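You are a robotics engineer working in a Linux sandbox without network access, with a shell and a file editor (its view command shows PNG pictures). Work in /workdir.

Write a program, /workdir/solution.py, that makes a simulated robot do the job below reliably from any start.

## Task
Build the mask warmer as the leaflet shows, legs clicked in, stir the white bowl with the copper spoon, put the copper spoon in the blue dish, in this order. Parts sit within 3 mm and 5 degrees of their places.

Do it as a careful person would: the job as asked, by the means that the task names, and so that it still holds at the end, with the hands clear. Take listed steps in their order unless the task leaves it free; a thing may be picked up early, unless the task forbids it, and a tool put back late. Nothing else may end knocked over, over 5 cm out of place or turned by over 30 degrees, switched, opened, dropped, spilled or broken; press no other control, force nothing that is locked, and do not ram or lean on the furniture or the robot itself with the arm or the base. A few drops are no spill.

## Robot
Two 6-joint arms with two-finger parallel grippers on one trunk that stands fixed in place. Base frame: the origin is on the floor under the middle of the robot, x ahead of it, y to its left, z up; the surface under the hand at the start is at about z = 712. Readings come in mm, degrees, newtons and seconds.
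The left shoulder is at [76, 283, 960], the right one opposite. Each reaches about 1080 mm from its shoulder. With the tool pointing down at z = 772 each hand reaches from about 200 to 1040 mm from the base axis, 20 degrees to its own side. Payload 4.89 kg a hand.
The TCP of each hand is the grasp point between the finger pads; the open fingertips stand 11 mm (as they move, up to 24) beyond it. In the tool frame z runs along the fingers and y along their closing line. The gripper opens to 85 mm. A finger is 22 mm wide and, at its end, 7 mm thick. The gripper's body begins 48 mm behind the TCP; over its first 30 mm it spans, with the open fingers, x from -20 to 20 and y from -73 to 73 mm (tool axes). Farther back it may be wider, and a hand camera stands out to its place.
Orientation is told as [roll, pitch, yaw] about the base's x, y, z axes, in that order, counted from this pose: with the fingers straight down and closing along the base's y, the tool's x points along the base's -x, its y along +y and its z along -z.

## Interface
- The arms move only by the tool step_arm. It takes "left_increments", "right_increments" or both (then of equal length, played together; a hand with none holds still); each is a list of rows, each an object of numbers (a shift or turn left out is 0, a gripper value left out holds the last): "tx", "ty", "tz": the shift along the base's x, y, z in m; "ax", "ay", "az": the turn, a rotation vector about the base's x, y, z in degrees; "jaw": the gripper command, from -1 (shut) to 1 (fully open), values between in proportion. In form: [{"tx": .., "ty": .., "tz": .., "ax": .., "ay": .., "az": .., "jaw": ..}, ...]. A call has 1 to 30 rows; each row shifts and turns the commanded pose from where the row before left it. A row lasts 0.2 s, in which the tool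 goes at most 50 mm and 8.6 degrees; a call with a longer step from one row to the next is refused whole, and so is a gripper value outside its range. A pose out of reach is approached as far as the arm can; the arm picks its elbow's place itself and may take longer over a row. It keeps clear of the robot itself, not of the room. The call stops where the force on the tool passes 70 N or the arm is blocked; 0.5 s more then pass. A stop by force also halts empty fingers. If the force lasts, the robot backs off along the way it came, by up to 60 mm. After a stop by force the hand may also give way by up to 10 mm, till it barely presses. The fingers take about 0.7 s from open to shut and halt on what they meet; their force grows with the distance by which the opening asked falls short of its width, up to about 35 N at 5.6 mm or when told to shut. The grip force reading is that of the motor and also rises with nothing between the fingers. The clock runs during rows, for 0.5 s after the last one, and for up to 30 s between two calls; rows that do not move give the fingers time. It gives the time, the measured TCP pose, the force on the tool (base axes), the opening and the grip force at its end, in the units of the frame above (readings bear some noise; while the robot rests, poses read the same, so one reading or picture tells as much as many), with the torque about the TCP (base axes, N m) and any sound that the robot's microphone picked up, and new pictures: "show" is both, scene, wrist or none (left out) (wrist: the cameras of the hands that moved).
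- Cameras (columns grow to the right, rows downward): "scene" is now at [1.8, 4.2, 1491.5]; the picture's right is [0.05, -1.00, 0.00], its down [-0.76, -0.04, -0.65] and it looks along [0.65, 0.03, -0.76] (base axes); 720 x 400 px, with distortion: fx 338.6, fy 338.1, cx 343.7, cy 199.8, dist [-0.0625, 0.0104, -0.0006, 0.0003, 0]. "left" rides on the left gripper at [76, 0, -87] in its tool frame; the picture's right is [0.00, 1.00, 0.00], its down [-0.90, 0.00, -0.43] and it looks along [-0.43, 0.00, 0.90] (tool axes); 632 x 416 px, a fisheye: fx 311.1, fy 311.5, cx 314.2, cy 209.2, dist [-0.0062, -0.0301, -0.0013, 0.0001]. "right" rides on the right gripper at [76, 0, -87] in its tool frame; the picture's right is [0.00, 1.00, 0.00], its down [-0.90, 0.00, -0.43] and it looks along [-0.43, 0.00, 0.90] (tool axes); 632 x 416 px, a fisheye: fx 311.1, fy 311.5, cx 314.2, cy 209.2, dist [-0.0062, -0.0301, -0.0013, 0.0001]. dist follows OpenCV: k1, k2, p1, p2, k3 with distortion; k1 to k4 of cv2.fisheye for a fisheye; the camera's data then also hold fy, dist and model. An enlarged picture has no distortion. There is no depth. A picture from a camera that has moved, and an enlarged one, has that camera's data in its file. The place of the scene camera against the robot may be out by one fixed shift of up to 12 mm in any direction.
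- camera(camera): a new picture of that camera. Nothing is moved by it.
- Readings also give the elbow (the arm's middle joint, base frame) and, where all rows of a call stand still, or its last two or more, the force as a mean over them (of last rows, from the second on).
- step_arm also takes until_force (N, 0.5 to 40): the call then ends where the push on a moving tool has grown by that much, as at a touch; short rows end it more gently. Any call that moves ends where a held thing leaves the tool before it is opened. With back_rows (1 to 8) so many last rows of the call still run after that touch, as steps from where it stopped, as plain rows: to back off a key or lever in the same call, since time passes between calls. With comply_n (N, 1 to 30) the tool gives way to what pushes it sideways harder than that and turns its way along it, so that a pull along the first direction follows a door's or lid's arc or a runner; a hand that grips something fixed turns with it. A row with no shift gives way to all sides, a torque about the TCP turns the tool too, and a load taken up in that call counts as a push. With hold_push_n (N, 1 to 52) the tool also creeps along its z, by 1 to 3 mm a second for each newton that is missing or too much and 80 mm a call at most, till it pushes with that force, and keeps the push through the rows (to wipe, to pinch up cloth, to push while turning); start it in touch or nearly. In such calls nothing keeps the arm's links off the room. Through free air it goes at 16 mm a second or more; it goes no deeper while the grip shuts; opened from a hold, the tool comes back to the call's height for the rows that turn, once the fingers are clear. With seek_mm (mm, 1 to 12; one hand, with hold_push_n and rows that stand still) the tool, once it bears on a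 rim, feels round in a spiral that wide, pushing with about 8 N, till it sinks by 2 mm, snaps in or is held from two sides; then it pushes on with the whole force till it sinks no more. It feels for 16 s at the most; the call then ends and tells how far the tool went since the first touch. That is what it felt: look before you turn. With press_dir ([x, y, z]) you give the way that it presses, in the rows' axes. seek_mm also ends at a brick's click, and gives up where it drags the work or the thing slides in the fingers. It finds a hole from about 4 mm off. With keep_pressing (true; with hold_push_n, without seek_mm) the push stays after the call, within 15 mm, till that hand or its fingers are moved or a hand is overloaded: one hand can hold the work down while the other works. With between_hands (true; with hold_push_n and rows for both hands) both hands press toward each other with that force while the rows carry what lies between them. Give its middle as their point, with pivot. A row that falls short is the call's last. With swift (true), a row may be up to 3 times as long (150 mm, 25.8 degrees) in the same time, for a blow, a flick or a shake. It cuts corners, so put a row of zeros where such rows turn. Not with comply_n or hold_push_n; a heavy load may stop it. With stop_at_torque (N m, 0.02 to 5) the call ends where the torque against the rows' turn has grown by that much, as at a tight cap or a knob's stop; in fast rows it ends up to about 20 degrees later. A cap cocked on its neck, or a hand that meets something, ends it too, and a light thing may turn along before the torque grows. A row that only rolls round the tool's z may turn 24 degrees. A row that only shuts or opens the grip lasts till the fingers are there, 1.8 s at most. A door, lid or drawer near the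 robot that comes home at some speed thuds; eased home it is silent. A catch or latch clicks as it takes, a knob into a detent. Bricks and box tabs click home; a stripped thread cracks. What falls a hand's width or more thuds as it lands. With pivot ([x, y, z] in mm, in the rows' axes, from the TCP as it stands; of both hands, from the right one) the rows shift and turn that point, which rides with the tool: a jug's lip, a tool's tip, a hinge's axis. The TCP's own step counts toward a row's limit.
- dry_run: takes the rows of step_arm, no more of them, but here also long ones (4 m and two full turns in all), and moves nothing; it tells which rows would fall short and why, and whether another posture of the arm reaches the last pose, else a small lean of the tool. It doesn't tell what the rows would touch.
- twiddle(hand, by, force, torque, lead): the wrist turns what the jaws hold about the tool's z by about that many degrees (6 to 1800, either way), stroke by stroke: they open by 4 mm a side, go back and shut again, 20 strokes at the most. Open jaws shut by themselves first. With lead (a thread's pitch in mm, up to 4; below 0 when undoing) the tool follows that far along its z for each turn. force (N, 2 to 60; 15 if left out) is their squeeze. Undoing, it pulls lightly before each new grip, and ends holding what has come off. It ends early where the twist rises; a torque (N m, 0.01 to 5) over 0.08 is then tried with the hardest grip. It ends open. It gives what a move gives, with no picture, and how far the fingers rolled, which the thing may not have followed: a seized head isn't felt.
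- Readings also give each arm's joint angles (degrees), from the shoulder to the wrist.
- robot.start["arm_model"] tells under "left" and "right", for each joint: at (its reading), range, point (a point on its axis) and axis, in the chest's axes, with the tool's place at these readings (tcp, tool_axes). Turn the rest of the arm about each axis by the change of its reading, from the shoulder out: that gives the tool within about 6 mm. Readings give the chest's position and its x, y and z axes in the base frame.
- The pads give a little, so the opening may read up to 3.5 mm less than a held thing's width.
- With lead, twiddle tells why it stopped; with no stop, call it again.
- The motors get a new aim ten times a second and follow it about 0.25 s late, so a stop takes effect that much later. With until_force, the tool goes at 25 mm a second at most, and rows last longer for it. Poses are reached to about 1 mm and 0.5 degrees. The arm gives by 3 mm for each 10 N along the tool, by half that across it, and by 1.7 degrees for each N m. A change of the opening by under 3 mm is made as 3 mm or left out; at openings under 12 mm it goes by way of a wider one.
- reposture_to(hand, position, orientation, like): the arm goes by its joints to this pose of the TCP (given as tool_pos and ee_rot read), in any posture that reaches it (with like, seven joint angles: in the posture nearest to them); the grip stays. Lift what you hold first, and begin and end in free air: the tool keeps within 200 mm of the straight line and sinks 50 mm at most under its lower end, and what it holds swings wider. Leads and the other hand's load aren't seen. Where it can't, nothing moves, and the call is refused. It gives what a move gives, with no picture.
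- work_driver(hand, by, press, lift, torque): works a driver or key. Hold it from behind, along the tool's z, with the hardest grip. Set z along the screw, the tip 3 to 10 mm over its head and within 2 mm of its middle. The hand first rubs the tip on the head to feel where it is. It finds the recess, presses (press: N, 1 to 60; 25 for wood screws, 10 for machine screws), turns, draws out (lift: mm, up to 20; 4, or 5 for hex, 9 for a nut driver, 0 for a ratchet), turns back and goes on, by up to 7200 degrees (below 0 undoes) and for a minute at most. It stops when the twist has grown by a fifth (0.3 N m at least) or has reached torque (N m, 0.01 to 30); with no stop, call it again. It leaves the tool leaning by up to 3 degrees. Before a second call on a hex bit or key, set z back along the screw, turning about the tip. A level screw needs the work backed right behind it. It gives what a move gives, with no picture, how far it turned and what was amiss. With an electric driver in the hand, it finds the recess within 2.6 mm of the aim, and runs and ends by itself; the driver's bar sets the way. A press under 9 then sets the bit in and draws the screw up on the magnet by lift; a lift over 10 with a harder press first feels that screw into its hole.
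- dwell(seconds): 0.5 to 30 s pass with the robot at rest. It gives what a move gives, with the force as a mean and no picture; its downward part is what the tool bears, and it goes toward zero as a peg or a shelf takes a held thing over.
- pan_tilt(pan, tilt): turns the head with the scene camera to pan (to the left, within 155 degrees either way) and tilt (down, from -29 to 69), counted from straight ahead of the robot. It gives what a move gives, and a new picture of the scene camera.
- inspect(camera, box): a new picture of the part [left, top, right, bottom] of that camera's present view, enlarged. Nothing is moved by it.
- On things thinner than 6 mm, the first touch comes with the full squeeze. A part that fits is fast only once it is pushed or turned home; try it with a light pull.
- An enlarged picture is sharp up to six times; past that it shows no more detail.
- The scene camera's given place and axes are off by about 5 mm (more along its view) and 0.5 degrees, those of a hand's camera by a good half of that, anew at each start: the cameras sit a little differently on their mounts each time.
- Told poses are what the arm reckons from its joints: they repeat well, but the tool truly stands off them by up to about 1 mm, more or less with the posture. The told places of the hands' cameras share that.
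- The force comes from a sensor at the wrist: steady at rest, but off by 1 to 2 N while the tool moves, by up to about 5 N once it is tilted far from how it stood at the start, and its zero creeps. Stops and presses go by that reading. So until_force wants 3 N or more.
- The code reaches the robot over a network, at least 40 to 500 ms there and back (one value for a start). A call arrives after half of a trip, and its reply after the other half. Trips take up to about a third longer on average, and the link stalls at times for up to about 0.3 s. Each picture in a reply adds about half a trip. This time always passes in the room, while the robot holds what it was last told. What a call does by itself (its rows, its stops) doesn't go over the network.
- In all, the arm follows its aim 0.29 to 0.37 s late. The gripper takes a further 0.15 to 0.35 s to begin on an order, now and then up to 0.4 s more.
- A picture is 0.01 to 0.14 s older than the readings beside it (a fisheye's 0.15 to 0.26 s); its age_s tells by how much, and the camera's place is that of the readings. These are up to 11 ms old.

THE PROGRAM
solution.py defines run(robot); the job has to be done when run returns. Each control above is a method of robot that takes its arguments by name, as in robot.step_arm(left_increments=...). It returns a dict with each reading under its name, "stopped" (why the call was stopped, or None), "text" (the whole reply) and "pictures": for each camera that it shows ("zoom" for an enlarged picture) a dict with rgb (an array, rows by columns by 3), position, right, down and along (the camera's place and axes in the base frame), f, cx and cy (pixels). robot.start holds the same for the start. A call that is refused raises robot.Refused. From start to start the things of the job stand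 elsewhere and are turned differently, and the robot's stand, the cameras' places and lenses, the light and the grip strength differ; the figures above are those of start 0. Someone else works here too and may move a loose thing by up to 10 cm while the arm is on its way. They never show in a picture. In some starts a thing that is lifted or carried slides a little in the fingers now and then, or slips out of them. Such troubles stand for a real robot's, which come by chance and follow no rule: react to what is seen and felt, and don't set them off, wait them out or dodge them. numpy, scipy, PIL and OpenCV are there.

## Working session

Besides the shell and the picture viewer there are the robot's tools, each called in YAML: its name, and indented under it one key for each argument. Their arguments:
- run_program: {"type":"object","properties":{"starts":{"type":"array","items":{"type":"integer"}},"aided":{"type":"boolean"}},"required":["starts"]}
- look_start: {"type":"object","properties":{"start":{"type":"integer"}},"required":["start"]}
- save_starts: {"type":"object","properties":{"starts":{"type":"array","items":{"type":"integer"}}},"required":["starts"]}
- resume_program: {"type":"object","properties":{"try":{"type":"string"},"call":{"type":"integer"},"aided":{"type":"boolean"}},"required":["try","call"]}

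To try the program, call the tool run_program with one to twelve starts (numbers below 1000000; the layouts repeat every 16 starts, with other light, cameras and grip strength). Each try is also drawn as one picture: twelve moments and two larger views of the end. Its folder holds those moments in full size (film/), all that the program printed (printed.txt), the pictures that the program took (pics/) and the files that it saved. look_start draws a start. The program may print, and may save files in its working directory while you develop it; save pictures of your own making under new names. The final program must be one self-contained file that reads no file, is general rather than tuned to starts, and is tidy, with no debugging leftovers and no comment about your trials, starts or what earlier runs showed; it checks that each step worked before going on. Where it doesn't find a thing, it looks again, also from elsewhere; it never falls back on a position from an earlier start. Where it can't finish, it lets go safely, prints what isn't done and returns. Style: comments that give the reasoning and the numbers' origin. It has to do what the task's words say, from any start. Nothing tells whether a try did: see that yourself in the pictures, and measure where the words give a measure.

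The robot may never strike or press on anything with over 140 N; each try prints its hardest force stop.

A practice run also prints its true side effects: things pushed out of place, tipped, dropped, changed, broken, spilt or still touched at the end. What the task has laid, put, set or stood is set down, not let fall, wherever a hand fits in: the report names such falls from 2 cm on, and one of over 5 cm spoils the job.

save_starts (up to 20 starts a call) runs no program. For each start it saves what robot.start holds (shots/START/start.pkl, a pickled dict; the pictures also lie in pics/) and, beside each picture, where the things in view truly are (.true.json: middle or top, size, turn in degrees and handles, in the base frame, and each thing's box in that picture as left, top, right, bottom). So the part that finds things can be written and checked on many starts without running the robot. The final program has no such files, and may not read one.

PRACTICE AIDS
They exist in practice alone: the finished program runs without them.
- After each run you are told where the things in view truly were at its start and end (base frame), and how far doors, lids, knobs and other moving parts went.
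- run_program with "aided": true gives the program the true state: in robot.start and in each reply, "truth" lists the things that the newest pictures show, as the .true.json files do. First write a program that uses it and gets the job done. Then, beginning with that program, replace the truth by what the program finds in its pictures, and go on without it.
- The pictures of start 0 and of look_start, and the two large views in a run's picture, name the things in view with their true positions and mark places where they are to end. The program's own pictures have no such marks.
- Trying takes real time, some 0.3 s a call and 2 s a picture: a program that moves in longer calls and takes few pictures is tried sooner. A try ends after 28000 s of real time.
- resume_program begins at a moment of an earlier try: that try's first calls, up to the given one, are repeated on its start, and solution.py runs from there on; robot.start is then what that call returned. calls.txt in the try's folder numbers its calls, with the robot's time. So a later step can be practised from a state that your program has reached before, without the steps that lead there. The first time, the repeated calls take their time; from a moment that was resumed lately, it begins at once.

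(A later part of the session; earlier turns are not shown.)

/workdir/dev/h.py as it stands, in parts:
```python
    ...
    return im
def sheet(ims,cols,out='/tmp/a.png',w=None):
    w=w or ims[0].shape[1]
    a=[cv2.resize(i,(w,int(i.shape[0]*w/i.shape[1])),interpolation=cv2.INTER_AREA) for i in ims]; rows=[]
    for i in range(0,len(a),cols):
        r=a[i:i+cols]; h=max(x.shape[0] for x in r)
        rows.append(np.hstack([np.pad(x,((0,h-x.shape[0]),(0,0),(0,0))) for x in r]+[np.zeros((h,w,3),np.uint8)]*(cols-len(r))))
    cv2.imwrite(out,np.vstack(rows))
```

run_program:
  starts: [221,222,223,224,225,226,227,228,229,230,231,232]

```text
start 221: the program ran to its end; ended at 786 s after 320 calls; force stops 0; side effects: none; picture: runs/078_start221/film.png
truly, at the start (base frame, mm): red candle cup middle [586.0, -27.0, 727.0], turned -84.0 degrees; beeswax candle middle [579.0, -226.0, 732.0], turned -135.0 degrees; warming plate middle [957.0, 68.0, 721.0], turned -103.0 degrees; white bowl middle [702.0, -263.0, 744.0], turned -30.0 degrees; brass leg middle [871.0, 288.0, 765.0], turned -25.0 degrees; brass leg middle [850.0, 243.0, 765.0], turned -25.0 degrees; brass leg middle [828.0, 198.0, 765.0], turned -25.0 degrees; brass leg middle [807.0, 153.0, 765.0], turned -25.0 degrees; copper spoon middle [684.0, 79.0, 720.0], turned 176.0 degrees; blue dish top [495.0, -288.0, 715.0], turned -51.0 degrees; blue dish middle [495.0, -288.0, 719.0], turned -51.0 degrees; wrapped shea bar middle [446.0, -404.0, 722.0], turned -127.0 degrees; flat oil bottle middle [512.0, -460.0, 721.0], turned -55.0 degrees; honey tin middle [383.0, -347.0, 722.0], turned -135.0 degrees
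truly, at the end (base frame, mm): red candle cup middle [768.0, -75.0, 734.0], turned -84.0 degrees; beeswax candle middle [768.0, -75.0, 743.0], turned -104.0 degrees; warming plate middle [768.0, -74.0, 807.0], turned -135.0 degrees; white bowl middle [768.0, -74.0, 835.0], turned -45.0 degrees; brass leg middle [695.0, -75.0, 766.0], turned -59.0 degrees; brass leg middle [768.0, -1.0, 766.0], turned -60.0 degrees; brass leg middle [768.0, -148.0, 766.0], turned -80.0 degrees; brass leg middle [842.0, -75.0, 766.0], turned -75.0 degrees; copper spoon middle [489.0, -290.0, 724.0], turned -53.0 degrees; blue dish top [495.0, -288.0, 715.0], turned -51.0 degrees; pink gift box left side middle [339.0, -675.0, 713.0], turned to 0.0 degrees (shut 90.0, open 0.0); pink gift box middle [260.0, -597.0, 713.0], turned 135.0 degrees; pink gift box left front ear middle [407.0, -606.0, 713.0], turned to -0.0 degrees (shut 90.0, open 0.0); pink gift box front wall middle [328.0, -529.0, 713.0], turned to -0.0 degrees (shut 90.0, open 0.0)
truly, parts that move: pink gift box left side turns from 90 (shut) to 0 (open) degrees: 0 at the start, 0 to 0 on the way, 0 at the end; pink gift box left front ear turns from 90 (shut) to 0 (open) degrees: -0 at the start, -0 to -0 on the way, -0 at the end; pink gift box front wall turns from 90 (shut) to 0 (open) degrees: -0 at the start, -0 to -0 on the way, -0 at the end; pink gift box inner wall turns from 90 (shut) to 0 (open) degrees: 0 at the start, 0 to 0 on the way, 0 at the end; pink gift box wall top turns from 90 (shut) to 0 (open) degrees: -0 at the start, -0 to -0 on the way, -0 at the end
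Trouble (lay the plate on the legs): the plate is no longer there
The job is done.

start 222: the program ran to its end; ended at 921 s after 323 calls; force stops 0; side effects: none; picture: runs/078_start222/film.png
truly, at the start (base frame, mm): red candle cup middle [606.0, 62.0, 727.0], turned 113.0 degrees; beeswax candle middle [457.0, -58.0, 732.0], turned 109.0 degrees; warming plate middle [994.0, 86.0, 721.0], turned 139.0 degrees; white bowl middle [657.0, -145.0, 744.0], turned -30.0 degrees; brass leg middle [894.0, 324.0, 765.0], turned -22.0 degrees; brass leg middle [875.0, 278.0, 765.0], turned -22.0 degrees; brass leg middle [857.0, 231.0, 765.0], turned -22.0 degrees; brass leg middle [838.0, 185.0, 765.0], turned -22.0 degrees; copper spoon middle [704.0, 61.0, 720.0], turned 46.0 degrees; blue dish top [553.0, -244.0, 715.0], turned -41.0 degrees; leg block middle [866.0, 254.0, 722.0], turned -112.0 degrees; blue dish middle [553.0, -244.0, 719.0], turned -41.0 degrees; wrapped shea bar middle [482.0, -368.0, 722.0], turned -127.0 degrees; flat oil bottle middle [547.0, -424.0, 721.0], turned -55.0 degrees; honey tin middle [418.0, -312.0, 722.0], turned -135.0 degrees; leaflet middle [898.0, -267.0, 845.0], turned -138.0 degrees
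truly, at the end (base frame, mm): red candle cup middle [803.0, -39.0, 734.0], turned 113.0 degrees; beeswax candle middle [803.0, -39.0, 743.0], turned 139.0 degrees; warming plate middle [804.0, -40.0, 807.0], turned 135.0 degrees; white bowl middle [805.0, -40.0, 835.0], turned -32.0 degrees; brass leg middle [730.0, -40.0, 766.0], turned -58.0 degrees; brass leg middle [803.0, 34.0, 766.0], turned -63.0 degrees; brass leg middle [803.0, -113.0, 766.0], turned -78.0 degrees; copper spoon middle [555.0, -247.0, 724.0], turned -40.0 degrees; blue dish top [553.0, -244.0, 715.0], turned -41.0 degrees; pink gift box left side middle [374.0, -640.0, 713.0], turned to 0.0 degrees (shut 90.0, open 0.0); pink gift box middle [295.0, -562.0, 713.0], turned 135.0 degrees; pink gift box left back ear middle [306.0, -707.0, 713.0], turned to 0.0 degrees (shut 90.0, open 0.0); pink gift box back wall middle [228.0, -629.0, 713.0], turned to -0.0 degrees (shut 90.0, open 0.0)
truly, parts that move: pink gift box left side turns from 90 (shut) to 0 (open) degrees: 0 at the start, 0 to 0 on the way, 0 at the end; pink gift box left back ear turns from 90 (shut) to 0 (open) degrees: 0 at the start, 0 to 0 on the way, 0 at the end; pink gift box back wall turns from 90 (shut) to 0 (open) degrees: -0 at the start, -0 to -0 on the way, -0 at the end; pink gift box right front ear turns from 90 (shut) to 0 (open) degrees: -0 at the start, -0 to -0 on the way, -0 at the end; pink gift box inner wall turns from 90 (shut) to 0 (open) degrees: 0 at the start, 0 to 0 on the way, 0 at the end; pink gift box wall top turns from 90 (shut) to 0 (open) degrees: -0 at the start, -0 to -0 on the way, -0 at the end
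Trouble (lay the plate on the legs): stopped in row 5 (left hand): the held thing left the tool; the commanded pose is now the measured one
The job is done.

start 223: the program ran to its end; ended at 636 s after 287 calls; force stops 0; side effects: none; picture: runs/078_start223/film.png
truly, at the start (base frame, mm): red candle cup middle [489.0, 11.0, 727.0], turned -105.0 degrees; beeswax candle middle [463.0, -78.0, 732.0], turned 138.0 degrees; warming plate middle [902.0, 134.0, 721.0], turned -153.0 degrees; white bowl middle [596.0, -160.0, 744.0], turned -44.0 degrees; brass leg middle [839.0, 287.0, 765.0], turned -38.0 degrees; brass leg middle [808.0, 248.0, 765.0], turned -38.0 degrees; brass leg middle [778.0, 208.0, 765.0], turned -38.0 degrees; brass leg middle [747.0, 169.0, 765.0], turned -38.0 degrees; copper spoon middle [597.0, 102.0, 720.0], turned -132.0 degrees; blue dish top [421.0, -207.0, 715.0], turned -54.0 degrees; warmer base middle [697.0, -4.0, 722.0], turned -135.0 degrees; blue dish middle [421.0, -207.0, 719.0], turned -54.0 degrees; leaflet middle [877.0, -260.0, 845.0], turned -128.0 degrees; leg block middle [793.0, 228.0, 722.0], turned -128.0 degrees; wrapped shea bar middle [375.0, -333.0, 722.0], turned -127.0 degrees; flat oil bottle middle [441.0, -389.0, 721.0], turned -55.0 degrees
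truly, at the end (base frame, mm): red candle cup middle [697.0, -4.0, 734.0], turned -105.0 degrees; beeswax candle middle [697.0, -5.0, 743.0], turned 152.0 degrees; warming plate middle [697.0, -5.0, 807.0], turned -135.0 degrees; white bowl middle [698.0, -6.0, 835.0], turned -29.0 degrees; brass leg middle [624.0, -4.0, 766.0], turned -82.0 degrees; brass leg middle [697.0, 69.0, 766.0], turned -60.0 degrees; brass leg middle [697.0, -78.0, 766.0], turned -75.0 degrees; brass leg middle [771.0, -4.0, 766.0], turned -60.0 degrees; copper spoon middle [427.0, -201.0, 724.0], turned 123.0 degrees; blue dish top [421.0, -207.0, 715.0], turned -54.0 degrees; second window handle middle [732.0, -652.0, 1077.0], turned to 0.0 degrees (shut 0.0, open 90.0); pink gift box left side middle [268.0, -605.0, 713.0], turned to 0.0 degrees (shut 90.0, open 0.0); pink gift box left front ear middle [336.0, -536.0, 713.0], turned to -0.0 degrees (shut 90.0, open 0.0)
truly, parts that move: second window handle turns from 0 (shut) to 90 (open) degrees: 0 at the start, 0 to 0 on the way, 0 at the end; pink gift box left side turns from 90 (shut) to 0 (open) degrees: 0 at the start, 0 to 0 on the way, 0 at the end; pink gift box left front ear turns from 90 (shut) to 0 (open) degrees: -0 at the start, -0 to -0 on the way, -0 at the end; pink gift box inner wall turns from 90 (shut) to 0 (open) degrees: 0 at the start, 0 to 0 on the way, 0 at the end; pink gift box wall top turns from 90 (shut) to 0 (open) degrees: -0 at the start, -0 to -0 on the way, -0 at the end
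Trouble (click in leg 4): the leg has slid down in the fingers
The job is done.

start 224: the program ran to its end; ended at 668 s after 284 calls; force stops 0; side effects: none; picture: runs/078_start224/film.png
truly, at the start (base frame, mm): red candle cup middle [580.0, -33.0, 727.0], turned 127.0 degrees; beeswax candle middle [462.0, -5.0, 732.0], turned 83.0 degrees; warming plate middle [963.0, 150.0, 721.0], turned 45.0 degrees; white bowl middle [645.0, -150.0, 744.0], turned -42.0 degrees; brass leg middle [901.0, 318.0, 765.0], turned -69.0 degrees; brass leg middle [854.0, 300.0, 765.0], turned -69.0 degrees; brass leg middle [808.0, 282.0, 765.0], turned -69.0 degrees; brass leg middle [761.0, 263.0, 765.0], turned -69.0 degrees; copper spoon middle [648.0, 102.0, 720.0], turned 61.0 degrees; blue dish top [536.0, -241.0, 715.0], turned -39.0 degrees; blue dish middle [536.0, -241.0, 719.0], turned -39.0 degrees; wrapped shea bar middle [446.0, -333.0, 722.0], turned -127.0 degrees; honey tin middle [383.0, -276.0, 722.0], turned -135.0 degrees; flat oil bottle middle [512.0, -389.0, 721.0], turned -55.0 degrees; pink gift box inner wall middle [366.0, -420.0, 713.0], turned to 0.0 degrees (shut 90.0, open 0.0); pink gift box wall top middle [347.0, -439.0, 713.0], turned to -0.0 degrees (shut 90.0, open 0.0)
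truly, at the end (base frame, mm): red candle cup middle [767.0, -6.0, 734.0], turned 141.0 degrees; beeswax candle middle [767.0, -6.0, 743.0], turned 97.0 degrees; warming plate middle [767.0, -5.0, 807.0], turned 45.0 degrees; white bowl middle [766.0, -6.0, 835.0], turned -27.0 degrees; brass leg middle [694.0, -5.0, 766.0], turned -107.0 degrees; brass leg middle [768.0, 69.0, 766.0], turned -91.0 degrees; brass leg middle [768.0, -79.0, 766.0], turned -91.0 degrees; copper spoon middle [534.0, -240.0, 724.0], turned -39.0 degrees; blue dish top [536.0, -241.0, 715.0], turned -39.0 degrees; pink gift box left side middle [338.0, -605.0, 713.0], turned to 0.0 degrees (shut 90.0, open 0.0); pink gift box left back ear middle [271.0, -672.0, 713.0], turned to 0.0 degrees (shut 90.0, open 0.0)
truly, parts that move: pink gift box inner wall turns from 90 (shut) to 0 (open) degrees: 0 at the start, 0 to 0 on the way, 0 at the end; pink gift box wall top turns from 90 (shut) to 0 (open) degrees: -0 at the start, -0 to -0 on the way, -0 at the end; pink gift box left side turns from 90 (shut) to 0 (open) degrees: 0 at the start, 0 to 0 on the way, 0 at the end; pink gift box left back ear turns from 90 (shut) to 0 (open) degrees: 0 at the start, 0 to 0 on the way, 0 at the end
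Trouble (lay the plate on the legs): the plate is no longer there
The job is done.

start 225: the program ran to its end; ended at 676 s after 290 calls; force stops 0; side effects: none; picture: runs/078_start225/film.png
truly, at the start (base frame, mm): red candle cup middle [525.0, 36.0, 727.0], turned 102.0 degrees; beeswax candle middle [658.0, 188.0, 732.0], turned -63.0 degrees; warming plate middle [999.0, 140.0, 721.0], turned 133.0 degrees; white bowl middle [614.0, -35.0, 744.0], turned -48.0 degrees; brass leg middle [920.0, 400.0, 765.0], turned -47.0 degrees; brass leg middle [883.0, 366.0, 765.0], turned -47.0 degrees; brass leg middle [847.0, 331.0, 765.0], turned -47.0 degrees; brass leg middle [810.0, 297.0, 765.0], turned -47.0 degrees; copper spoon middle [737.0, 166.0, 720.0], turned 45.0 degrees; blue dish top [555.0, -188.0, 715.0], turned -41.0 degrees; blue dish middle [555.0, -188.0, 719.0], turned -41.0 degrees; honey tin middle [418.0, -241.0, 722.0], turned -135.0 degrees; wrapped shea bar middle [482.0, -298.0, 722.0], turned -127.0 degrees; flat oil bottle middle [547.0, -354.0, 721.0], turned -55.0 degrees
truly, at the end (base frame, mm): red candle cup middle [802.0, 31.0, 734.0], turned 116.0 degrees; beeswax candle middle [802.0, 30.0, 743.0], turned -59.0 degrees; warming plate middle [802.0, 31.0, 807.0], turned 135.0 degrees; white bowl middle [802.0, 31.0, 835.0], turned -49.0 degrees; brass leg middle [730.0, 31.0, 766.0], turned -74.0 degrees; brass leg middle [803.0, 105.0, 766.0], turned -73.0 degrees; brass leg middle [803.0, -43.0, 766.0], turned -76.0 degrees; brass leg middle [877.0, 31.0, 766.0], turned -62.0 degrees; copper spoon middle [553.0, -187.0, 724.0], turned -42.0 degrees; blue dish top [555.0, -188.0,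 715.0], turned -41.0 degrees; pink gift box left back ear middle [306.0, -636.0, 713.0], turned to 0.0 degrees (shut 90.0, open 0.0); pink gift box left side middle [374.0, -569.0, 713.0], turned to 0.0 degrees (shut 90.0, open 0.0)
truly, parts that move: pink gift box left back ear turns from 90 (shut) to 0 (open) degrees: 0 at the start, 0 to 0 on the way, 0 at the end; pink gift box left side turns from 90 (shut) to 0 (open) degrees: 0 at the start, 0 to 0 on the way, 0 at the end; pink gift box inner wall turns from 90 (shut) to 0 (open) degrees: 0 at the start, 0 to 0 on the way, 0 at the end; pink gift box wall top turns from 90 (shut) to 0 (open) degrees: -0 at the start, -0 to -0 on the way, -0 at the end
Trouble (set the candle in the cup): the candle is no longer there
The job is done.

start 226: the program ran to its end; ended at 944 s after 376 calls; force stops 0; side effects: none; picture: runs/078_start226/film.png
truly, at the start (base frame, mm): red candle cup middle [446.0, -98.0, 727.0], turned 139.0 degrees; beeswax candle middle [384.0, -167.0, 732.0], turned -36.0 degrees; warming plate middle [898.0, 80.0, 721.0], turned 164.0 degrees; white bowl middle [536.0, -250.0, 744.0], turned -60.0 degrees; brass leg middle [775.0, 164.0, 765.0], turned -61.0 degrees; brass leg middle [731.0, 140.0, 765.0], turned -61.0 degrees; brass leg middle [687.0, 116.0, 765.0], turned -61.0 degrees; brass leg middle [644.0, 92.0, 765.0], turned -61.0 degrees; copper spoon middle [533.0, 0.0, 720.0], turned 87.0 degrees; blue dish top [372.0, -306.0, 715.0], turned -40.0 degrees; leaflet middle [766.0, -386.0, 845.0], turned -142.0 degrees; warmer base middle [662.0, -110.0, 722.0], turned -135.0 degrees; blue dish middle [372.0, -306.0, 719.0], turned -40.0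 degrees; leg block middle [709.0, 128.0, 722.0], turned -151.0 degrees; wrapped shea bar middle [340.0, -439.0, 722.0], turned -127.0 degrees; flat oil bottle middle [406.0, -495.0, 721.0], turned -55.0 degrees
truly, at the end (base frame, mm): red candle cup middle [661.0, -111.0, 734.0], turned 153.0 degrees; beeswax candle middle [661.0, -111.0, 743.0], turned -21.0 degrees; warming plate middle [662.0, -110.0, 807.0], turned 135.0 degrees; white bowl middle [663.0, -111.0, 835.0], turned -45.0 degrees; brass leg middle [588.0, -111.0, 766.0], turned -81.0 degrees; brass leg middle [662.0, -37.0, 766.0], turned -80.0 degrees; brass leg middle [662.0, -184.0, 766.0], turned -80.0 degrees; copper spoon middle [375.0, -304.0, 724.0], turned -38.0 degrees; blue dish top [372.0, -306.0, 715.0], turned -40.0 degrees; second window handle middle [696.0, -758.0, 1077.0], turned to 0.0 degrees (shut 0.0, open 90.0); pink gift box left front ear middle [301.0, -642.0, 713.0], turned to -0.0 degrees (shut 90.0, open 0.0)
truly, parts that move: second window handle turns from 0 (shut) to 90 (open) degrees: 0 at the start, 0 to 0 on the way, 0 at the end; pink gift box left front ear turns from 90 (shut) to 0 (open) degrees: -0 at the start, -0 to -0 on the way, -0 at the end; pink gift box inner wall turns from 90 (shut) to 0 (open) degrees: 0 at the start, 0 to 0 on the way, 0 at the end; pink gift box right front ear turns from 90 (shut) to 0 (open) degrees: -0 at the start, -0 to -0 on the way, -0 at the end; pink gift box wall top turns from 90 (shut) to 0 (open) degrees: -0 at the start, -0 to -0 on the way, -0 at the end
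Trouble (stir the bowl): the spoon has slipped out or turned over
Trouble (stir the bowl): the spoon has slipped out or turned over
The job is done.

start 227: the program ran to its end; ended at 657 s after 271 calls; force stops 0; side effects: none; picture: runs/078_start227/film.png
truly, at the start (base frame, mm): red candle cup middle [593.0, -43.0, 727.0], turned 33.0 degrees; beeswax candle middle [599.0, 66.0, 732.0], turned -105.0 degrees; warming plate middle [967.0, 117.0, 721.0], turned 62.0 degrees; white bowl middle [664.0, -142.0, 744.0], turned 40.0 degrees; brass leg middle [892.0, 292.0, 765.0], turned -46.0 degrees; brass leg middle [856.0, 257.0, 765.0], turned -46.0 degrees; brass leg middle [820.0, 223.0, 765.0], turned -46.0 degrees; brass leg middle [784.0, 188.0, 765.0], turned -46.0 degrees; copper spoon middle [715.0, 69.0, 720.0], turned 37.0 degrees; blue dish top [539.0, -254.0, 715.0], turned -34.0 degrees; blue dish middle [539.0, -254.0, 719.0], turned -34.0 degrees; honey tin middle [418.0, -312.0, 722.0], turned -135.0 degrees; wrapped shea bar middle [482.0, -368.0, 722.0], turned -127.0 degrees; flat oil bottle middle [547.0, -424.0, 721.0], turned -55.0 degrees
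truly, at the end (base frame, mm): red candle cup middle [802.0, -40.0, 734.0], turned 33.0 degrees; beeswax candle middle [803.0, -40.0, 743.0], turned -120.0 degrees; warming plate middle [804.0, -40.0, 807.0], turned 45.0 degrees; white bowl middle [804.0, -39.0, 835.0], turned 39.0 degrees; brass leg middle [730.0, -40.0, 766.0], turned -76.0 degrees; brass leg middle [803.0, 34.0, 766.0], turned -61.0 degrees; brass leg middle [803.0, -113.0, 766.0], turned -76.0 degrees; brass leg middle [877.0, -40.0, 766.0], turned -61.0 degrees; copper spoon middle [541.0, -257.0, 724.0], turned -34.0 degrees; blue dish top [539.0, -254.0, 715.0], turned -34.0 degrees; pink gift box left side middle [374.0, -640.0, 713.0], turned to 0.0 degrees (shut 90.0, open 0.0); pink gift box middle [295.0, -562.0, 713.0], turned 135.0 degrees; pink gift box left back ear middle [306.0, -707.0, 713.0], turned to 0.0 degrees (shut 90.0, open 0.0); pink gift box back wall middle [228.0, -629.0, 713.0], turned to -0.0 degrees (shut 90.0, open 0.0)
truly, parts that move: pink gift box left side turns from 90 (shut) to 0 (open) degrees: 0 at the start, 0 to 0 on the way, 0 at the end; pink gift box left back ear turns from 90 (shut) to 0 (open) degrees: 0 at the start, 0 to 0 on the way, 0 at the end; pink gift box back wall turns from 90 (shut) to 0 (open) degrees: -0 at the start, -0 to -0 on the way, -0 at the end; pink gift box inner wall turns from 90 (shut) to 0 (open) degrees: 0 at the start, 0 to 0 on the way, 0 at the end; pink gift box wall top turns from 90 (shut) to 0 (open) degrees: -0 at the start, -0 to -0 on the way, -0 at the end
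The job is done.

start 228: the program ran to its end; ended at 651 s after 285 calls; force stops 0; side effects: none; picture: runs/078_start228/film.png
truly, at the start (base frame, mm): red candle cup middle [501.0, -40.0, 727.0], turned -76.0 degrees; beeswax candle middle [463.0, 25.0, 732.0], turned 66.0 degrees; warming plate middle [920.0, 146.0, 721.0], turned -4.0 degrees; white bowl middle [621.0, -111.0, 744.0], turned 25.0 degrees; brass leg middle [885.0, 370.0, 765.0], turned -57.0 degrees; brass leg middle [843.0, 343.0, 765.0], turned -57.0 degrees; brass leg middle [801.0, 316.0, 765.0], turned -57.0 degrees; brass leg middle [759.0, 289.0, 765.0], turned -57.0 degrees; copper spoon middle [611.0, 160.0, 720.0], turned -120.0 degrees; blue dish top [490.0, -185.0, 715.0], turned -42.0 degrees; blue dish middle [490.0, -185.0, 719.0], turned -42.0 degrees; wrapped shea bar middle [411.0, -298.0, 722.0], turned -127.0 degrees; flat oil bottle middle [477.0, -354.0, 721.0], turned -55.0 degrees; honey tin middle [347.0, -241.0, 722.0], turned -135.0 degrees; leg block middle [822.0, 329.0, 722.0], turned -147.0 degrees
truly, at the end (base frame, mm): red candle cup middle [732.0, 30.0, 734.0], turned -61.0 degrees; beeswax candle middle [731.0, 31.0, 743.0], turned 90.0 degrees; warming plate middle [731.0, 31.0, 807.0], turned -45.0 degrees; white bowl middle [731.0, 31.0, 835.0], turned 40.0 degrees; brass leg middle [659.0, 31.0, 766.0], turned -74.0 degrees; brass leg middle [732.0, 105.0, 766.0], turned -74.0 degrees; brass leg middle [732.0, -42.0, 766.0], turned -88.0 degrees; copper spoon middle [489.0, -184.0, 724.0], turned 138.0 degrees; blue dish top [490.0, -185.0, 715.0], turned -42.0 degrees; pink gift box left side middle [303.0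, -569.0, 713.0], turned to 0.0 degrees (shut 90.0, open 0.0); second window handle middle [767.0, -617.0, 1077.0], turned to 0.0 degrees (shut 0.0, open 90.0); pink gift box left back ear middle [235.0, -636.0, 713.0], turned to 0.0 degrees (shut 90.0, open 0.0)
truly, parts that move: pink gift box left side turns from 90 (shut) to 0 (open) degrees: 0 at the start, 0 to 0 on the way, 0 at the end; second window handle turns from 0 (shut) to 90 (open) degrees: 0 at the start, 0 to 0 on the way, 0 at the end; pink gift box left back ear turns from 90 (shut) to 0 (open) degrees: 0 at the start, 0 to 0 on the way, 0 at the end; pink gift box inner wall turns from 90 (shut) to 0 (open) degrees: 0 at the start, 0 to 0 on the way, 0 at the end; pink gift box right front ear turns from 90 (shut) to 0 (open) degrees: -0 at the start, -0 to -0 on the way, -0 at the end; pink gift box wall top turns from 90 (shut) to 0 (open) degrees: -0 at the start, -0 to -0 on the way, -0 at the end
Trouble (set the candle in the cup): the candle is no longer there
The job is done.

start 229: the program ran to its end; ended at 728 s after 301 calls; force stops 0; side effects: none; picture: runs/078_start229/film.png
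truly, at the start (base frame, mm): red candle cup middle [396.0, -48.0, 727.0], turned 104.0 degrees; beeswax candle middle [502.0, 161.0, 732.0], turned 141.0 degrees; warming plate middle [808.0, 85.0, 721.0], turned -137.0 degrees; white bowl middle [537.0, -183.0, 744.0], turned 62.0 degrees; brass leg middle [781.0, 356.0, 765.0], turned -25.0 degrees; brass leg middle [760.0, 311.0, 765.0], turned -25.0 degrees; brass leg middle [739.0, 265.0, 765.0], turned -25.0 degrees; brass leg middle [718.0, 220.0, 765.0], turned -25.0 degrees; copper spoon middle [557.0, 87.0, 720.0], turned 44.0 degrees; blue dish top [386.0, -249.0, 715.0], turned -41.0 degrees; warmer base middle [626.0, -4.0, 722.0], turned -135.0 degrees; leg block middle [749.0, 288.0, 722.0], turned -115.0 degrees; blue dish middle [386.0, -249.0, 719.0], turned -41.0 degrees; leaflet middle [857.0, -153.0, 845.0], turned -136.0 degrees; flat oil bottle middle [371.0, -389.0, 721.0], turned -55.0 degrees; wrapped shea bar middle [305.0, -333.0, 722.0], turned -127.0 degrees
truly, at the end (base frame, mm): red candle cup middle [625.0, -4.0, 734.0], turned 120.0 degrees; beeswax candle middle [625.0, -4.0, 743.0], turned 126.0 degrees; warming plate middle [625.0, -5.0, 807.0], turned -135.0 degrees; white bowl middle [625.0, -4.0, 835.0], turned 76.0 degrees; brass leg middle [553.0, -5.0, 766.0], turned -56.0 degrees; brass leg middle [626.0, 69.0, 766.0], turned -64.0 degrees; brass leg middle [626.0, -78.0, 766.0], turned -78.0 degrees; brass leg middle [700.0, -4.0, 766.0], turned -79.0 degrees; copper spoon middle [385.0, -246.0, 724.0], turned 139.0 degrees; blue dish top [386.0, -249.0, 715.0], turned -41.0 degrees; second window handle middle [661.0, -652.0, 1077.0], turned to 0.0 degrees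 (shut 0.0, open 90.0); second window sash middle [522.0, -898.0, 1390.0], turned to 0.0 degrees (shut 0.0, open 80.0); pink gift box left front ear middle [266.0, -536.0, 713.0], turned to -0.0 degrees (shut 90.0, open 0.0)
truly, parts that move: second window handle turns from 0 (shut) to 90 (open) degrees: 0 at the start, 0 to 0 on the way, 0 at the end; second window sash turns from 0 (shut) to 80 (open) degrees: 0 at the start, 0 to 0 on the way, 0 at the end; pink gift box left front ear turns from 90 (shut) to 0 (open) degrees: -0 at the start, -0 to -0 on the way, -0 at the end; pink gift box inner wall turns from 90 (shut) to 0 (open) degrees: 0 at the start, 0 to 0 on the way, 0 at the end; pink gift box wall top turns from 90 (shut) to 0 (open) degrees: -0 at the start, -0 to -0 on the way, -0 at the end
The job is done.

start 230: the program ran to its end; ended at 614 s after 263 calls; force stops 0; side effects: none; picture: runs/078_start230/film.png
truly, at the start (base frame, mm): red candle cup middle [394.0, -53.0, 727.0], turned -57.0 degrees; beeswax candle middle [433.0, 25.0, 732.0], turned 4.0 degrees; warming plate middle [803.0, 92.0, 721.0], turned -146.0 degrees; white bowl middle [547.0, -179.0, 744.0], turned 115.0 degrees; brass leg middle [767.0, 299.0, 765.0], turned -31.0 degrees; brass leg middle [741.0, 256.0, 765.0], turned -31.0 degrees; brass leg middle [715.0, 213.0, 765.0], turned -31.0 degrees; brass leg middle [690.0, 170.0, 765.0], turned -31.0 degrees; copper spoon middle [578.0, 76.0, 720.0], turned 41.0 degrees; blue dish top [367.0, -253.0, 715.0], turned -43.0 degrees; leaflet middle [783.0, -269.0, 845.0], turned -129.0 degrees; leg block middle [728.0, 234.0, 722.0], turned -121.0 degrees; warmer base middle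 [662.0, -40.0, 722.0], turned -135.0 degrees; purple nozzle middle [959.0, 342.0, 736.0], turned -45.0 degrees; blue dish middle [367.0, -253.0, 719.0], turned -43.0 degrees; white spray top middle [1037.0, 279.0, 776.0], turned -45.0 degrees
truly, at the end (base frame, mm): red candle cup middle [662.0, -40.0, 734.0], turned -42.0 degrees; beeswax candle middle [662.0, -40.0, 743.0], turned 3.0 degrees; warming plate middle [661.0, -40.0, 807.0], turned -135.0 degrees; white bowl middle [661.0, -41.0, 835.0], turned 128.0 degrees; brass leg middle [588.0, -40.0, 766.0], turned -60.0 degrees; brass leg middle [662.0, 34.0, 766.0], turned -62.0 degrees; brass leg middle [662.0, -113.0, 766.0], turned -79.0 degrees; brass leg middle [735.0, -40.0, 766.0], turned -79.0 degrees; copper spoon middle [366.0, -252.0, 724.0], turned 136.0 degrees; blue dish top [367.0, -253.0, 715.0], turned -43.0 degrees; second window handle middle [696.0, -688.0, 1077.0], turned to 0.0 degrees (shut 0.0, open 90.0); pink gift box left front ear middle [301.0, -571.0, 713.0], turned to -0.0 degrees (shut 90.0, open 0.0); pink gift box left side middle [232.0, -640.0, 713.0], turned to 0.0 degrees (shut 90.0, open 0.0)
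truly, parts that move: second window handle turns from 0 (shut) to 90 (open) degrees: 0 at the start, 0 to 0 on the way, 0 at the end; pink gift box left front ear turns from 90 (shut) to 0 (open) degrees: -0 at the start, -0 to -0 on the way, -0 at the end; pink gift box left side turns from 90 (shut) to 0 (open) degrees: 0 at the start, 0 to 0 on the way, 0 at the end; pink gift box inner wall turns from 90 (shut) to 0 (open) degrees: 0 at the start, 0 to 0 on the way, 0 at the end; pink gift box wall top turns from 90 (shut) to 0 (open) degrees: -0 at the start, -0 to -0 on the way, -0 at the end
The job is done.

start 231: the program ran to its end; ended at 831 s after 322 calls; force stops 0; side effects: none; picture: runs/078_start231/film.png
truly, at the start (base frame, mm): red candle cup middle [435.0, -35.0, 727.0], turned -125.0 degrees; beeswax candle middle [483.0, 76.0, 732.0], turned 111.0 degrees; warming plate middle [874.0, 87.0, 721.0], turned 122.0 degrees; white bowl middle [595.0, -152.0, 744.0], turned -1.0 degrees; brass leg middle [839.0, 328.0, 765.0], turned -35.0 degrees; brass leg middle [811.0, 286.0, 765.0], turned -35.0 degrees; brass leg middle [782.0, 245.0, 765.0], turned -35.0 degrees; brass leg middle [754.0, 204.0, 765.0], turned -35.0 degrees; copper spoon middle [631.0, 128.0, 720.0], turned 58.0 degrees; blue dish top [370.0, -168.0, 715.0], turned -34.0 degrees; leaflet middle [879.0, -202.0, 845.0], turned -135.0 degrees; leg block middle [797.0, 266.0, 722.0], turned -125.0 degrees; warmer base middle [697.0, -4.0, 722.0], turned -135.0 degrees; flat oil bottle middle [441.0, -389.0, 721.0], turned -55.0 degrees; blue dish middle [370.0, -168.0, 719.0], turned -34.0 degrees; wrapped shea bar middle [376.0, -333.0,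 722.0], turned -127.0 degrees
truly, at the end (base frame, mm): red candle cup middle [697.0, -4.0, 734.0], turned -126.0 degrees; beeswax candle middle [697.0, -4.0, 743.0], turned 110.0 degrees; warming plate middle [697.0, -5.0, 807.0], turned 135.0 degrees; white bowl middle [695.0, -5.0, 835.0], turned 12.0 degrees; brass leg middle [624.0, -4.0, 766.0], turned -79.0 degrees; brass leg middle [697.0, 69.0, 766.0], turned -63.0 degrees; brass leg middle [697.0, -78.0, 766.0], turned -78.0 degrees; copper spoon middle [377.0, -172.0, 724.0], turned 145.0 degrees; blue dish top [370.0, -168.0, 715.0], turned -34.0 degrees; second window handle middle [732.0, -652.0, 1077.0], turned to 0.0 degrees (shut 0.0, open 90.0); pink gift box left side middle [268.0, -604.0, 713.0], turned to 0.0 degrees (shut 90.0, open 0.0); pink gift box left front ear middle [337.0, -535.0, 713.0], turned to -0.0 degrees (shut 90.0, open 0.0)
truly, parts that move: pink gift box left side turns from 90 (shut) to 0 (open) degrees: 0 at the start, 0 to 0 on the way, 0 at the end; pink gift box left front ear turns from 90 (shut) to 0 (open) degrees: -0 at the start, -0 to -0 on the way, -0 at the end; pink gift box inner wall turns from 90 (shut) to 0 (open) degrees: 0 at the start, 0 to 0 on the way, 0 at the end; pink gift box right front ear turns from 90 (shut) to 0 (open) degrees: -0 at the start, -0 to -0 on the way, -0 at the end; second window handle turns from 0 (shut) to 90 (open) degrees: 0 at the start, 0 to 0 on the way, 0 at the end; pink gift box wall top turns from 90 (shut) to 0 (open) degrees: -0 at the start, -0 to -0 on the way, -0 at the end
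Trouble (click in leg 1): the leg has slid down in the fingers
The job is done.

start 232: the program ran to its end; ended at 596 s after 263 calls; force stops 0; side effects: none; picture: runs/078_start232/film.png
truly, at the start (base frame, mm): red candle cup middle [549.0, -94.0, 727.0], turned 27.0 degrees; beeswax candle middle [464.0, -51.0, 732.0], turned 40.0 degrees; warming plate middle [997.0, 149.0, 721.0], turned 74.0 degrees; white bowl middle [685.0, -172.0, 744.0], turned 158.0 degrees; brass leg middle [921.0, 298.0, 765.0], turned -38.0 degrees; brass leg middle [891.0, 258.0, 765.0], turned -38.0 degrees; brass leg middle [860.0, 219.0, 765.0], turned -38.0 degrees; brass leg middle [829.0, 179.0, 765.0], turned -38.0 degrees; copper spoon middle [627.0, 135.0, 720.0], turned 41.0 degrees; blue dish top [553.0, -272.0, 715.0], turned -52.0 degrees; blue dish middle [553.0, -272.0, 719.0], turned -52.0 degrees; wrapped shea bar middle [446.0, -333.0, 722.0], turned -127.0 degrees; honey tin middle [383.0, -276.0, 722.0], turned -135.0 degrees; flat oil bottle middle [512.0, -389.0, 721.0], turned -55.0 degrees; leg block middle [875.0, 238.0, 722.0], turned -128.0 degrees; warmer base middle [768.0, -4.0, 722.0], turned -135.0 degrees
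truly, at the end (base frame, mm): red candle cup middle [767.0, -5.0, 734.0], turned 27.0 degrees; beeswax candle middle [767.0, -4.0, 743.0], turned 57.0 degrees; warming plate middle [768.0, -5.0, 807.0], turned 45.0 degrees; white bowl middle [768.0, -5.0, 835.0], turned 174.0 degrees; brass leg middle [694.0, -4.0, 766.0], turned -78.0 degrees; brass leg middle [768.0, 69.0, 766.0], turned -62.0 degrees; brass leg middle [768.0, -78.0, 766.0], turned -79.0 degrees; brass leg middle [841.0, -4.0, 766.0], turned -63.0 degrees; copper spoon middle [552.0, -271.0, 724.0], turned -53.0 degrees; blue dish top [553.0, -272.0, 715.0], turned -52.0 degrees; pink gift box left side middle [338.0, -605.0, 713.0], turned to 0.0 degrees (shut 90.0, open 0.0); pink gift box left back ear middle [271.0, -672.0, 713.0], turned to 0.0 degrees (shut 90.0, open 0.0)
truly, parts that move: pink gift box left side turns from 90 (shut) to 0 (open) degrees: 0 at the start, 0 to 0 on the way, 0 at the end; pink gift box left back ear turns from 90 (shut) to 0 (open) degrees: 0 at the start, 0 to 0 on the way, 0 at the end; pink gift box inner wall turns from 90 (shut) to 0 (open) degrees: 0 at the start, 0 to 0 on the way, 0 at the end; pink gift box wall top turns from 90 (shut) to 0 (open) degrees: -0 at the start, -0 to -0 on the way, -0 at the end
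The job is done.
```

```bash
cd /workdir/dev; cat > /tmp/oil.py <<'E'
import glob,cv2,numpy as np
ims=[]
for s in range(221,233):
    fs=sorted(glob.glob(f'/workdir/runs/078_start{s}/pics/*.png'))
    im=cv2.imread(fs[-1]); h,w=im.shape[:2]; m=min(h,w)
    im=cv2.resize(im[(h-m)//2:(h+m)//2,(w-m)//2:(w+m)//2],(300,300),interpolation=cv2.INTER_AREA)
    cv2.putText(im,str(s),(5,20),0,0.7,(255,255,255),2); ims.append(im)
cv2.imwrite('/tmp/a.png',np.vstack([np.hstack(ims[i:i+4]) for i in (0,4,8)]))
E
python /tmp/oil.py; cmp /workdir/solution.py /workdir/final_ctx13.py && echo same; grep -n "left the tool\|stopped" /workdir/runs/078_start226/calls.txt | cut -c1-200 | head; grep -n "left the tool" /workdir/runs/078_start222/calls.txt | cut -c1-200 | head -3
```

```text
same
```

View /tmp/a.png

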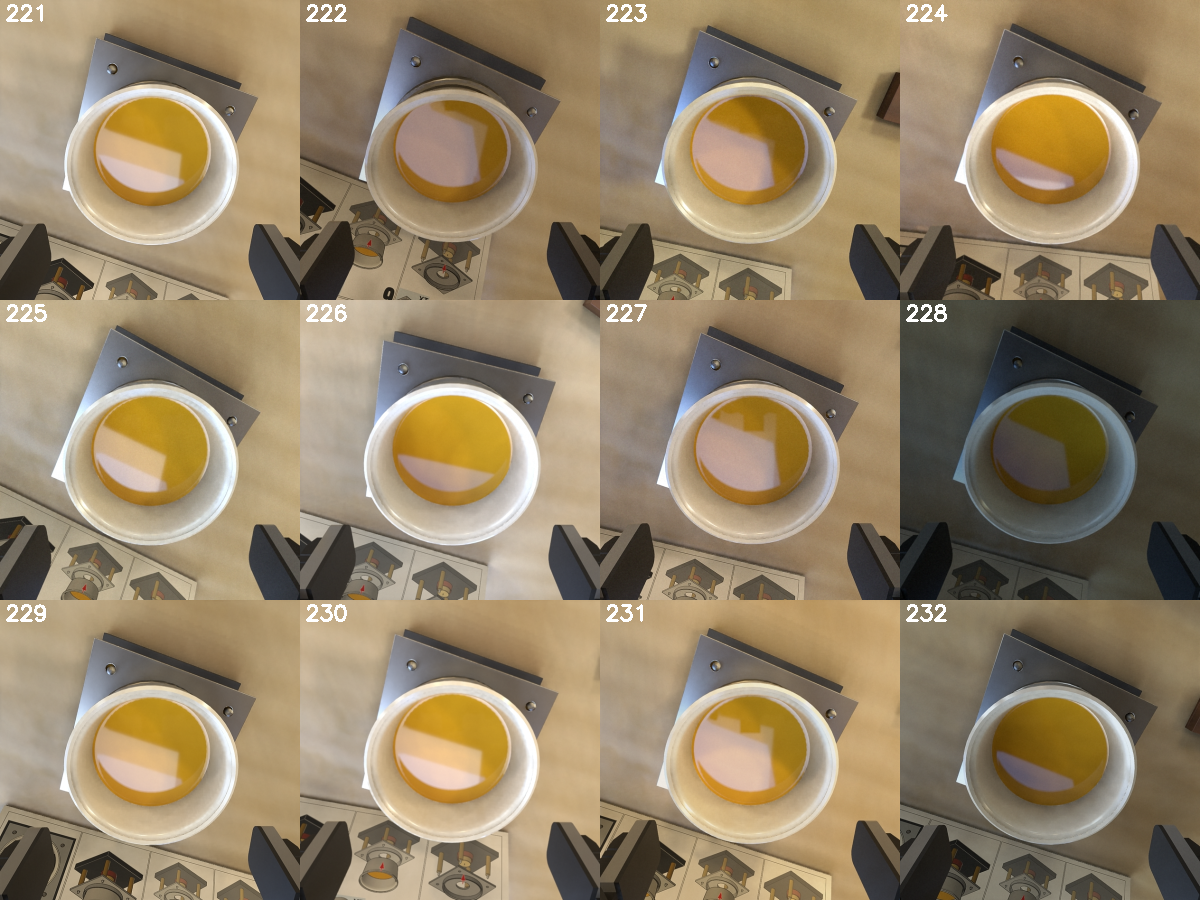

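View /workdir/runs/078_start226/film.png

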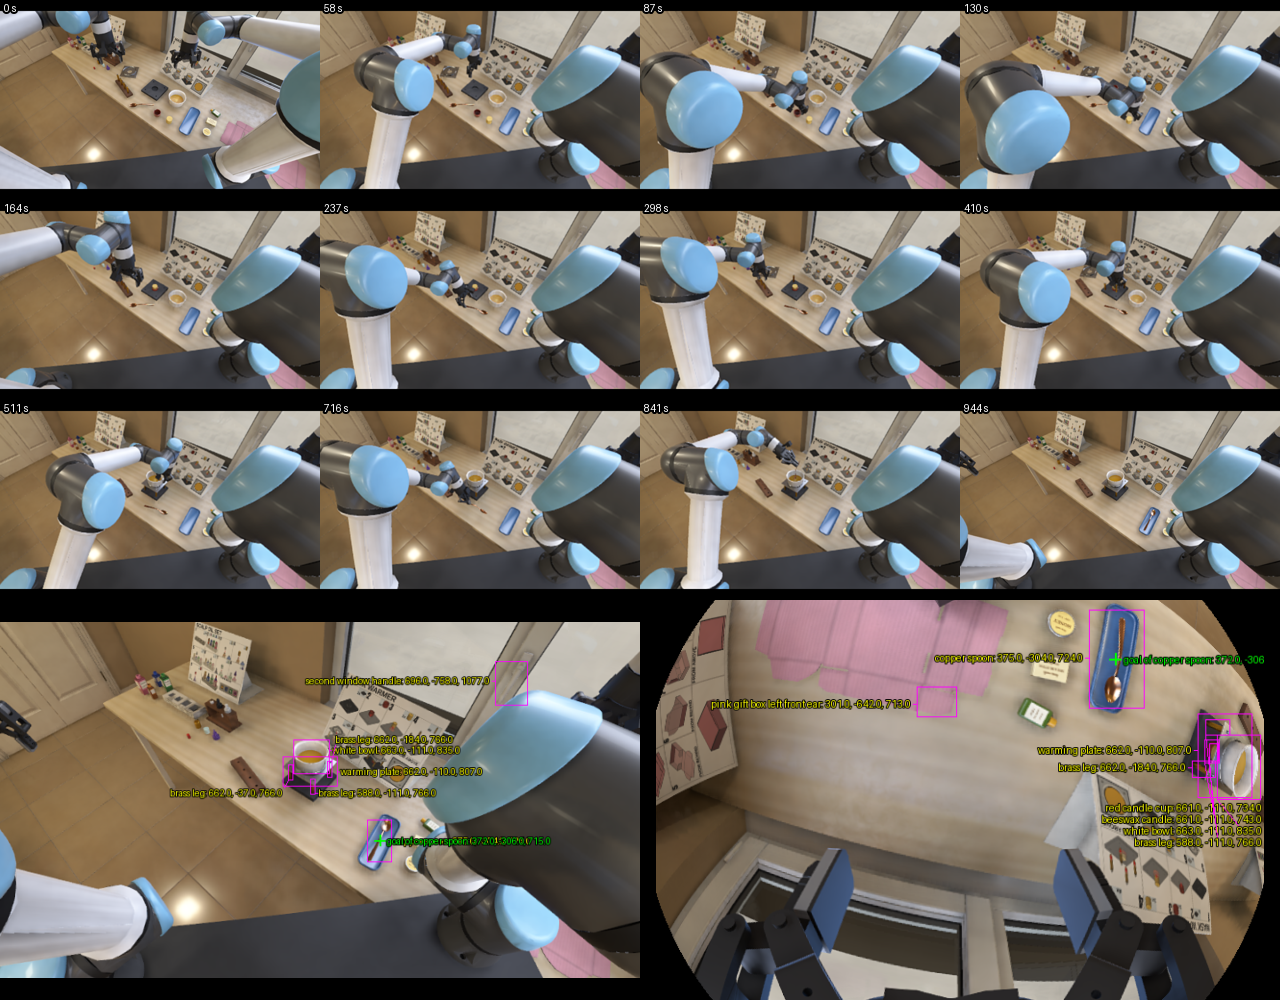

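```bash
cd /workdir/runs/078_start226; head -c 600 calls.txt; echo; ls pics | wc -l; awk 'NR>=225 && NR<=330' calls.txt | cut -c1-90 | grep -n -i "jaw\|grip" | head -20; python - <<'E'
import glob,cv2,numpy as np,os
fs=sorted(glob.glob('pics/*.png'))
sel=[f for f in fs if 255<=int(os.path.basename(f)[:3])<=345]
print(len(fs),len(sel),[os.path.basename(f)[:3] for f in fs[-45:]])
sel=fs[-42:-6]
ims=[]
for f in sel:
    im=cv2.resize(cv2.imread(f),(160,160),interpolation=cv2.INTER_AREA); cv2.putText(im,os.path.basename(f)[:3],(3,14),0,0.5,(0,255,0),1); ims.append(im)
cv2.imwrite('/tmp/a.png',np.vstack([np.hstack(ims[i:i+9]) for i in range(0,36,9)]))
E
```

```text
1 4.5 s step_arm
2 9.6 s step_arm
3 9.7 s inspect
4 9.9 s inspect
5 10.1 s inspect
6 10.3 s inspect
7 29.6 s step_arm
8 36.3 s step_arm
9 37.2 s step_arm
10 37.4 s inspect
11 40.1 s step_arm
12 44.6 s step_arm
13 48.0 s step_arm
14 49.5 s step_arm
15 51.4 s step_arm
16 57.5 s step_arm
17 57.6 s camera
18 64.5 s step_arm
19 64.6 s camera
20 71.5 s step_arm
21 71.6 s camera
22 73.1 s step_arm
23 79.8 s step_arm
24 80.9 s step_arm
25 81.0 s inspect
26 82.9 s step_arm
27 87.2 s step_arm
28 87.4 s inspect
29 88.8 s step_arm
30 91.1 s step_arm
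31 91.2 s inspect
32 93.6 s step_arm
33 96.4 s step_arm

234
117 29 ['270', '271', '279', '282', '285', '288', '292', '294', '295', '303', '306', '310', '313', '314', '317', '319', '321', '324', '329', '332', '335', '336', '344', '345', '347', '348', '352', '363', '366', '369', '370', '373', '375', '377', '381', '385', '388', '391', '392', '409', '410', '412', '413', '421', '424']
```

View /tmp/a.png

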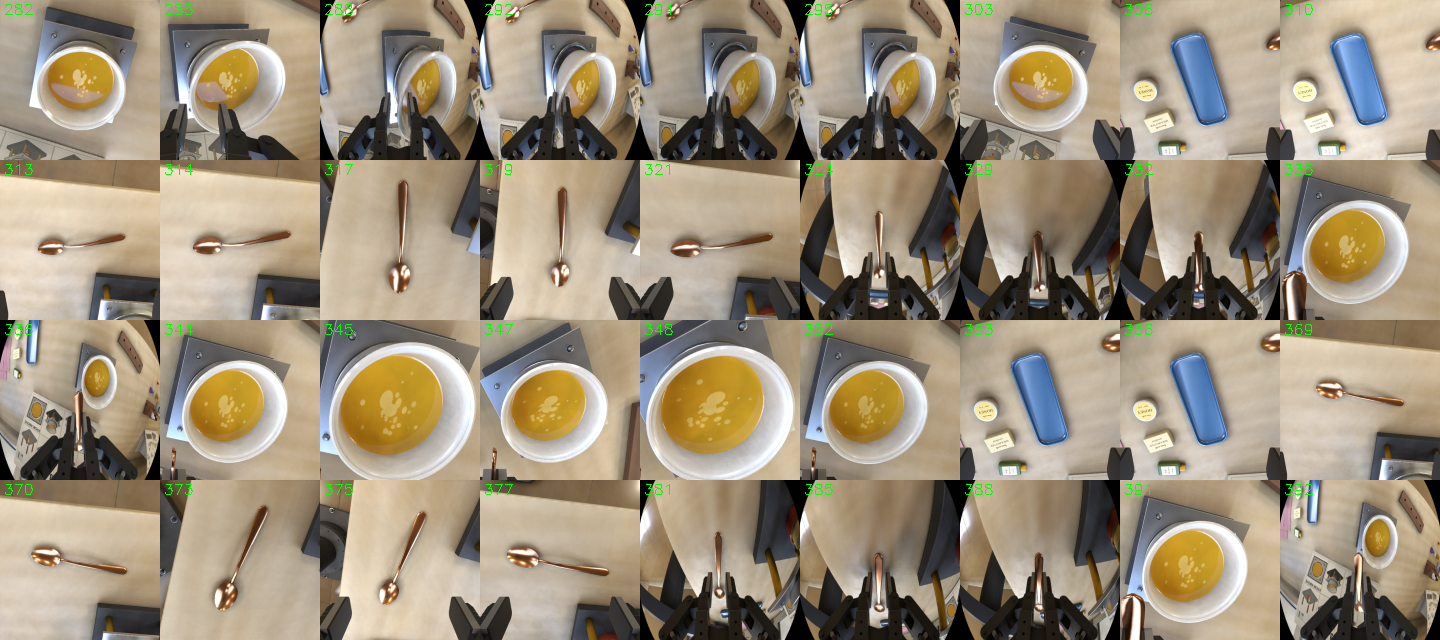

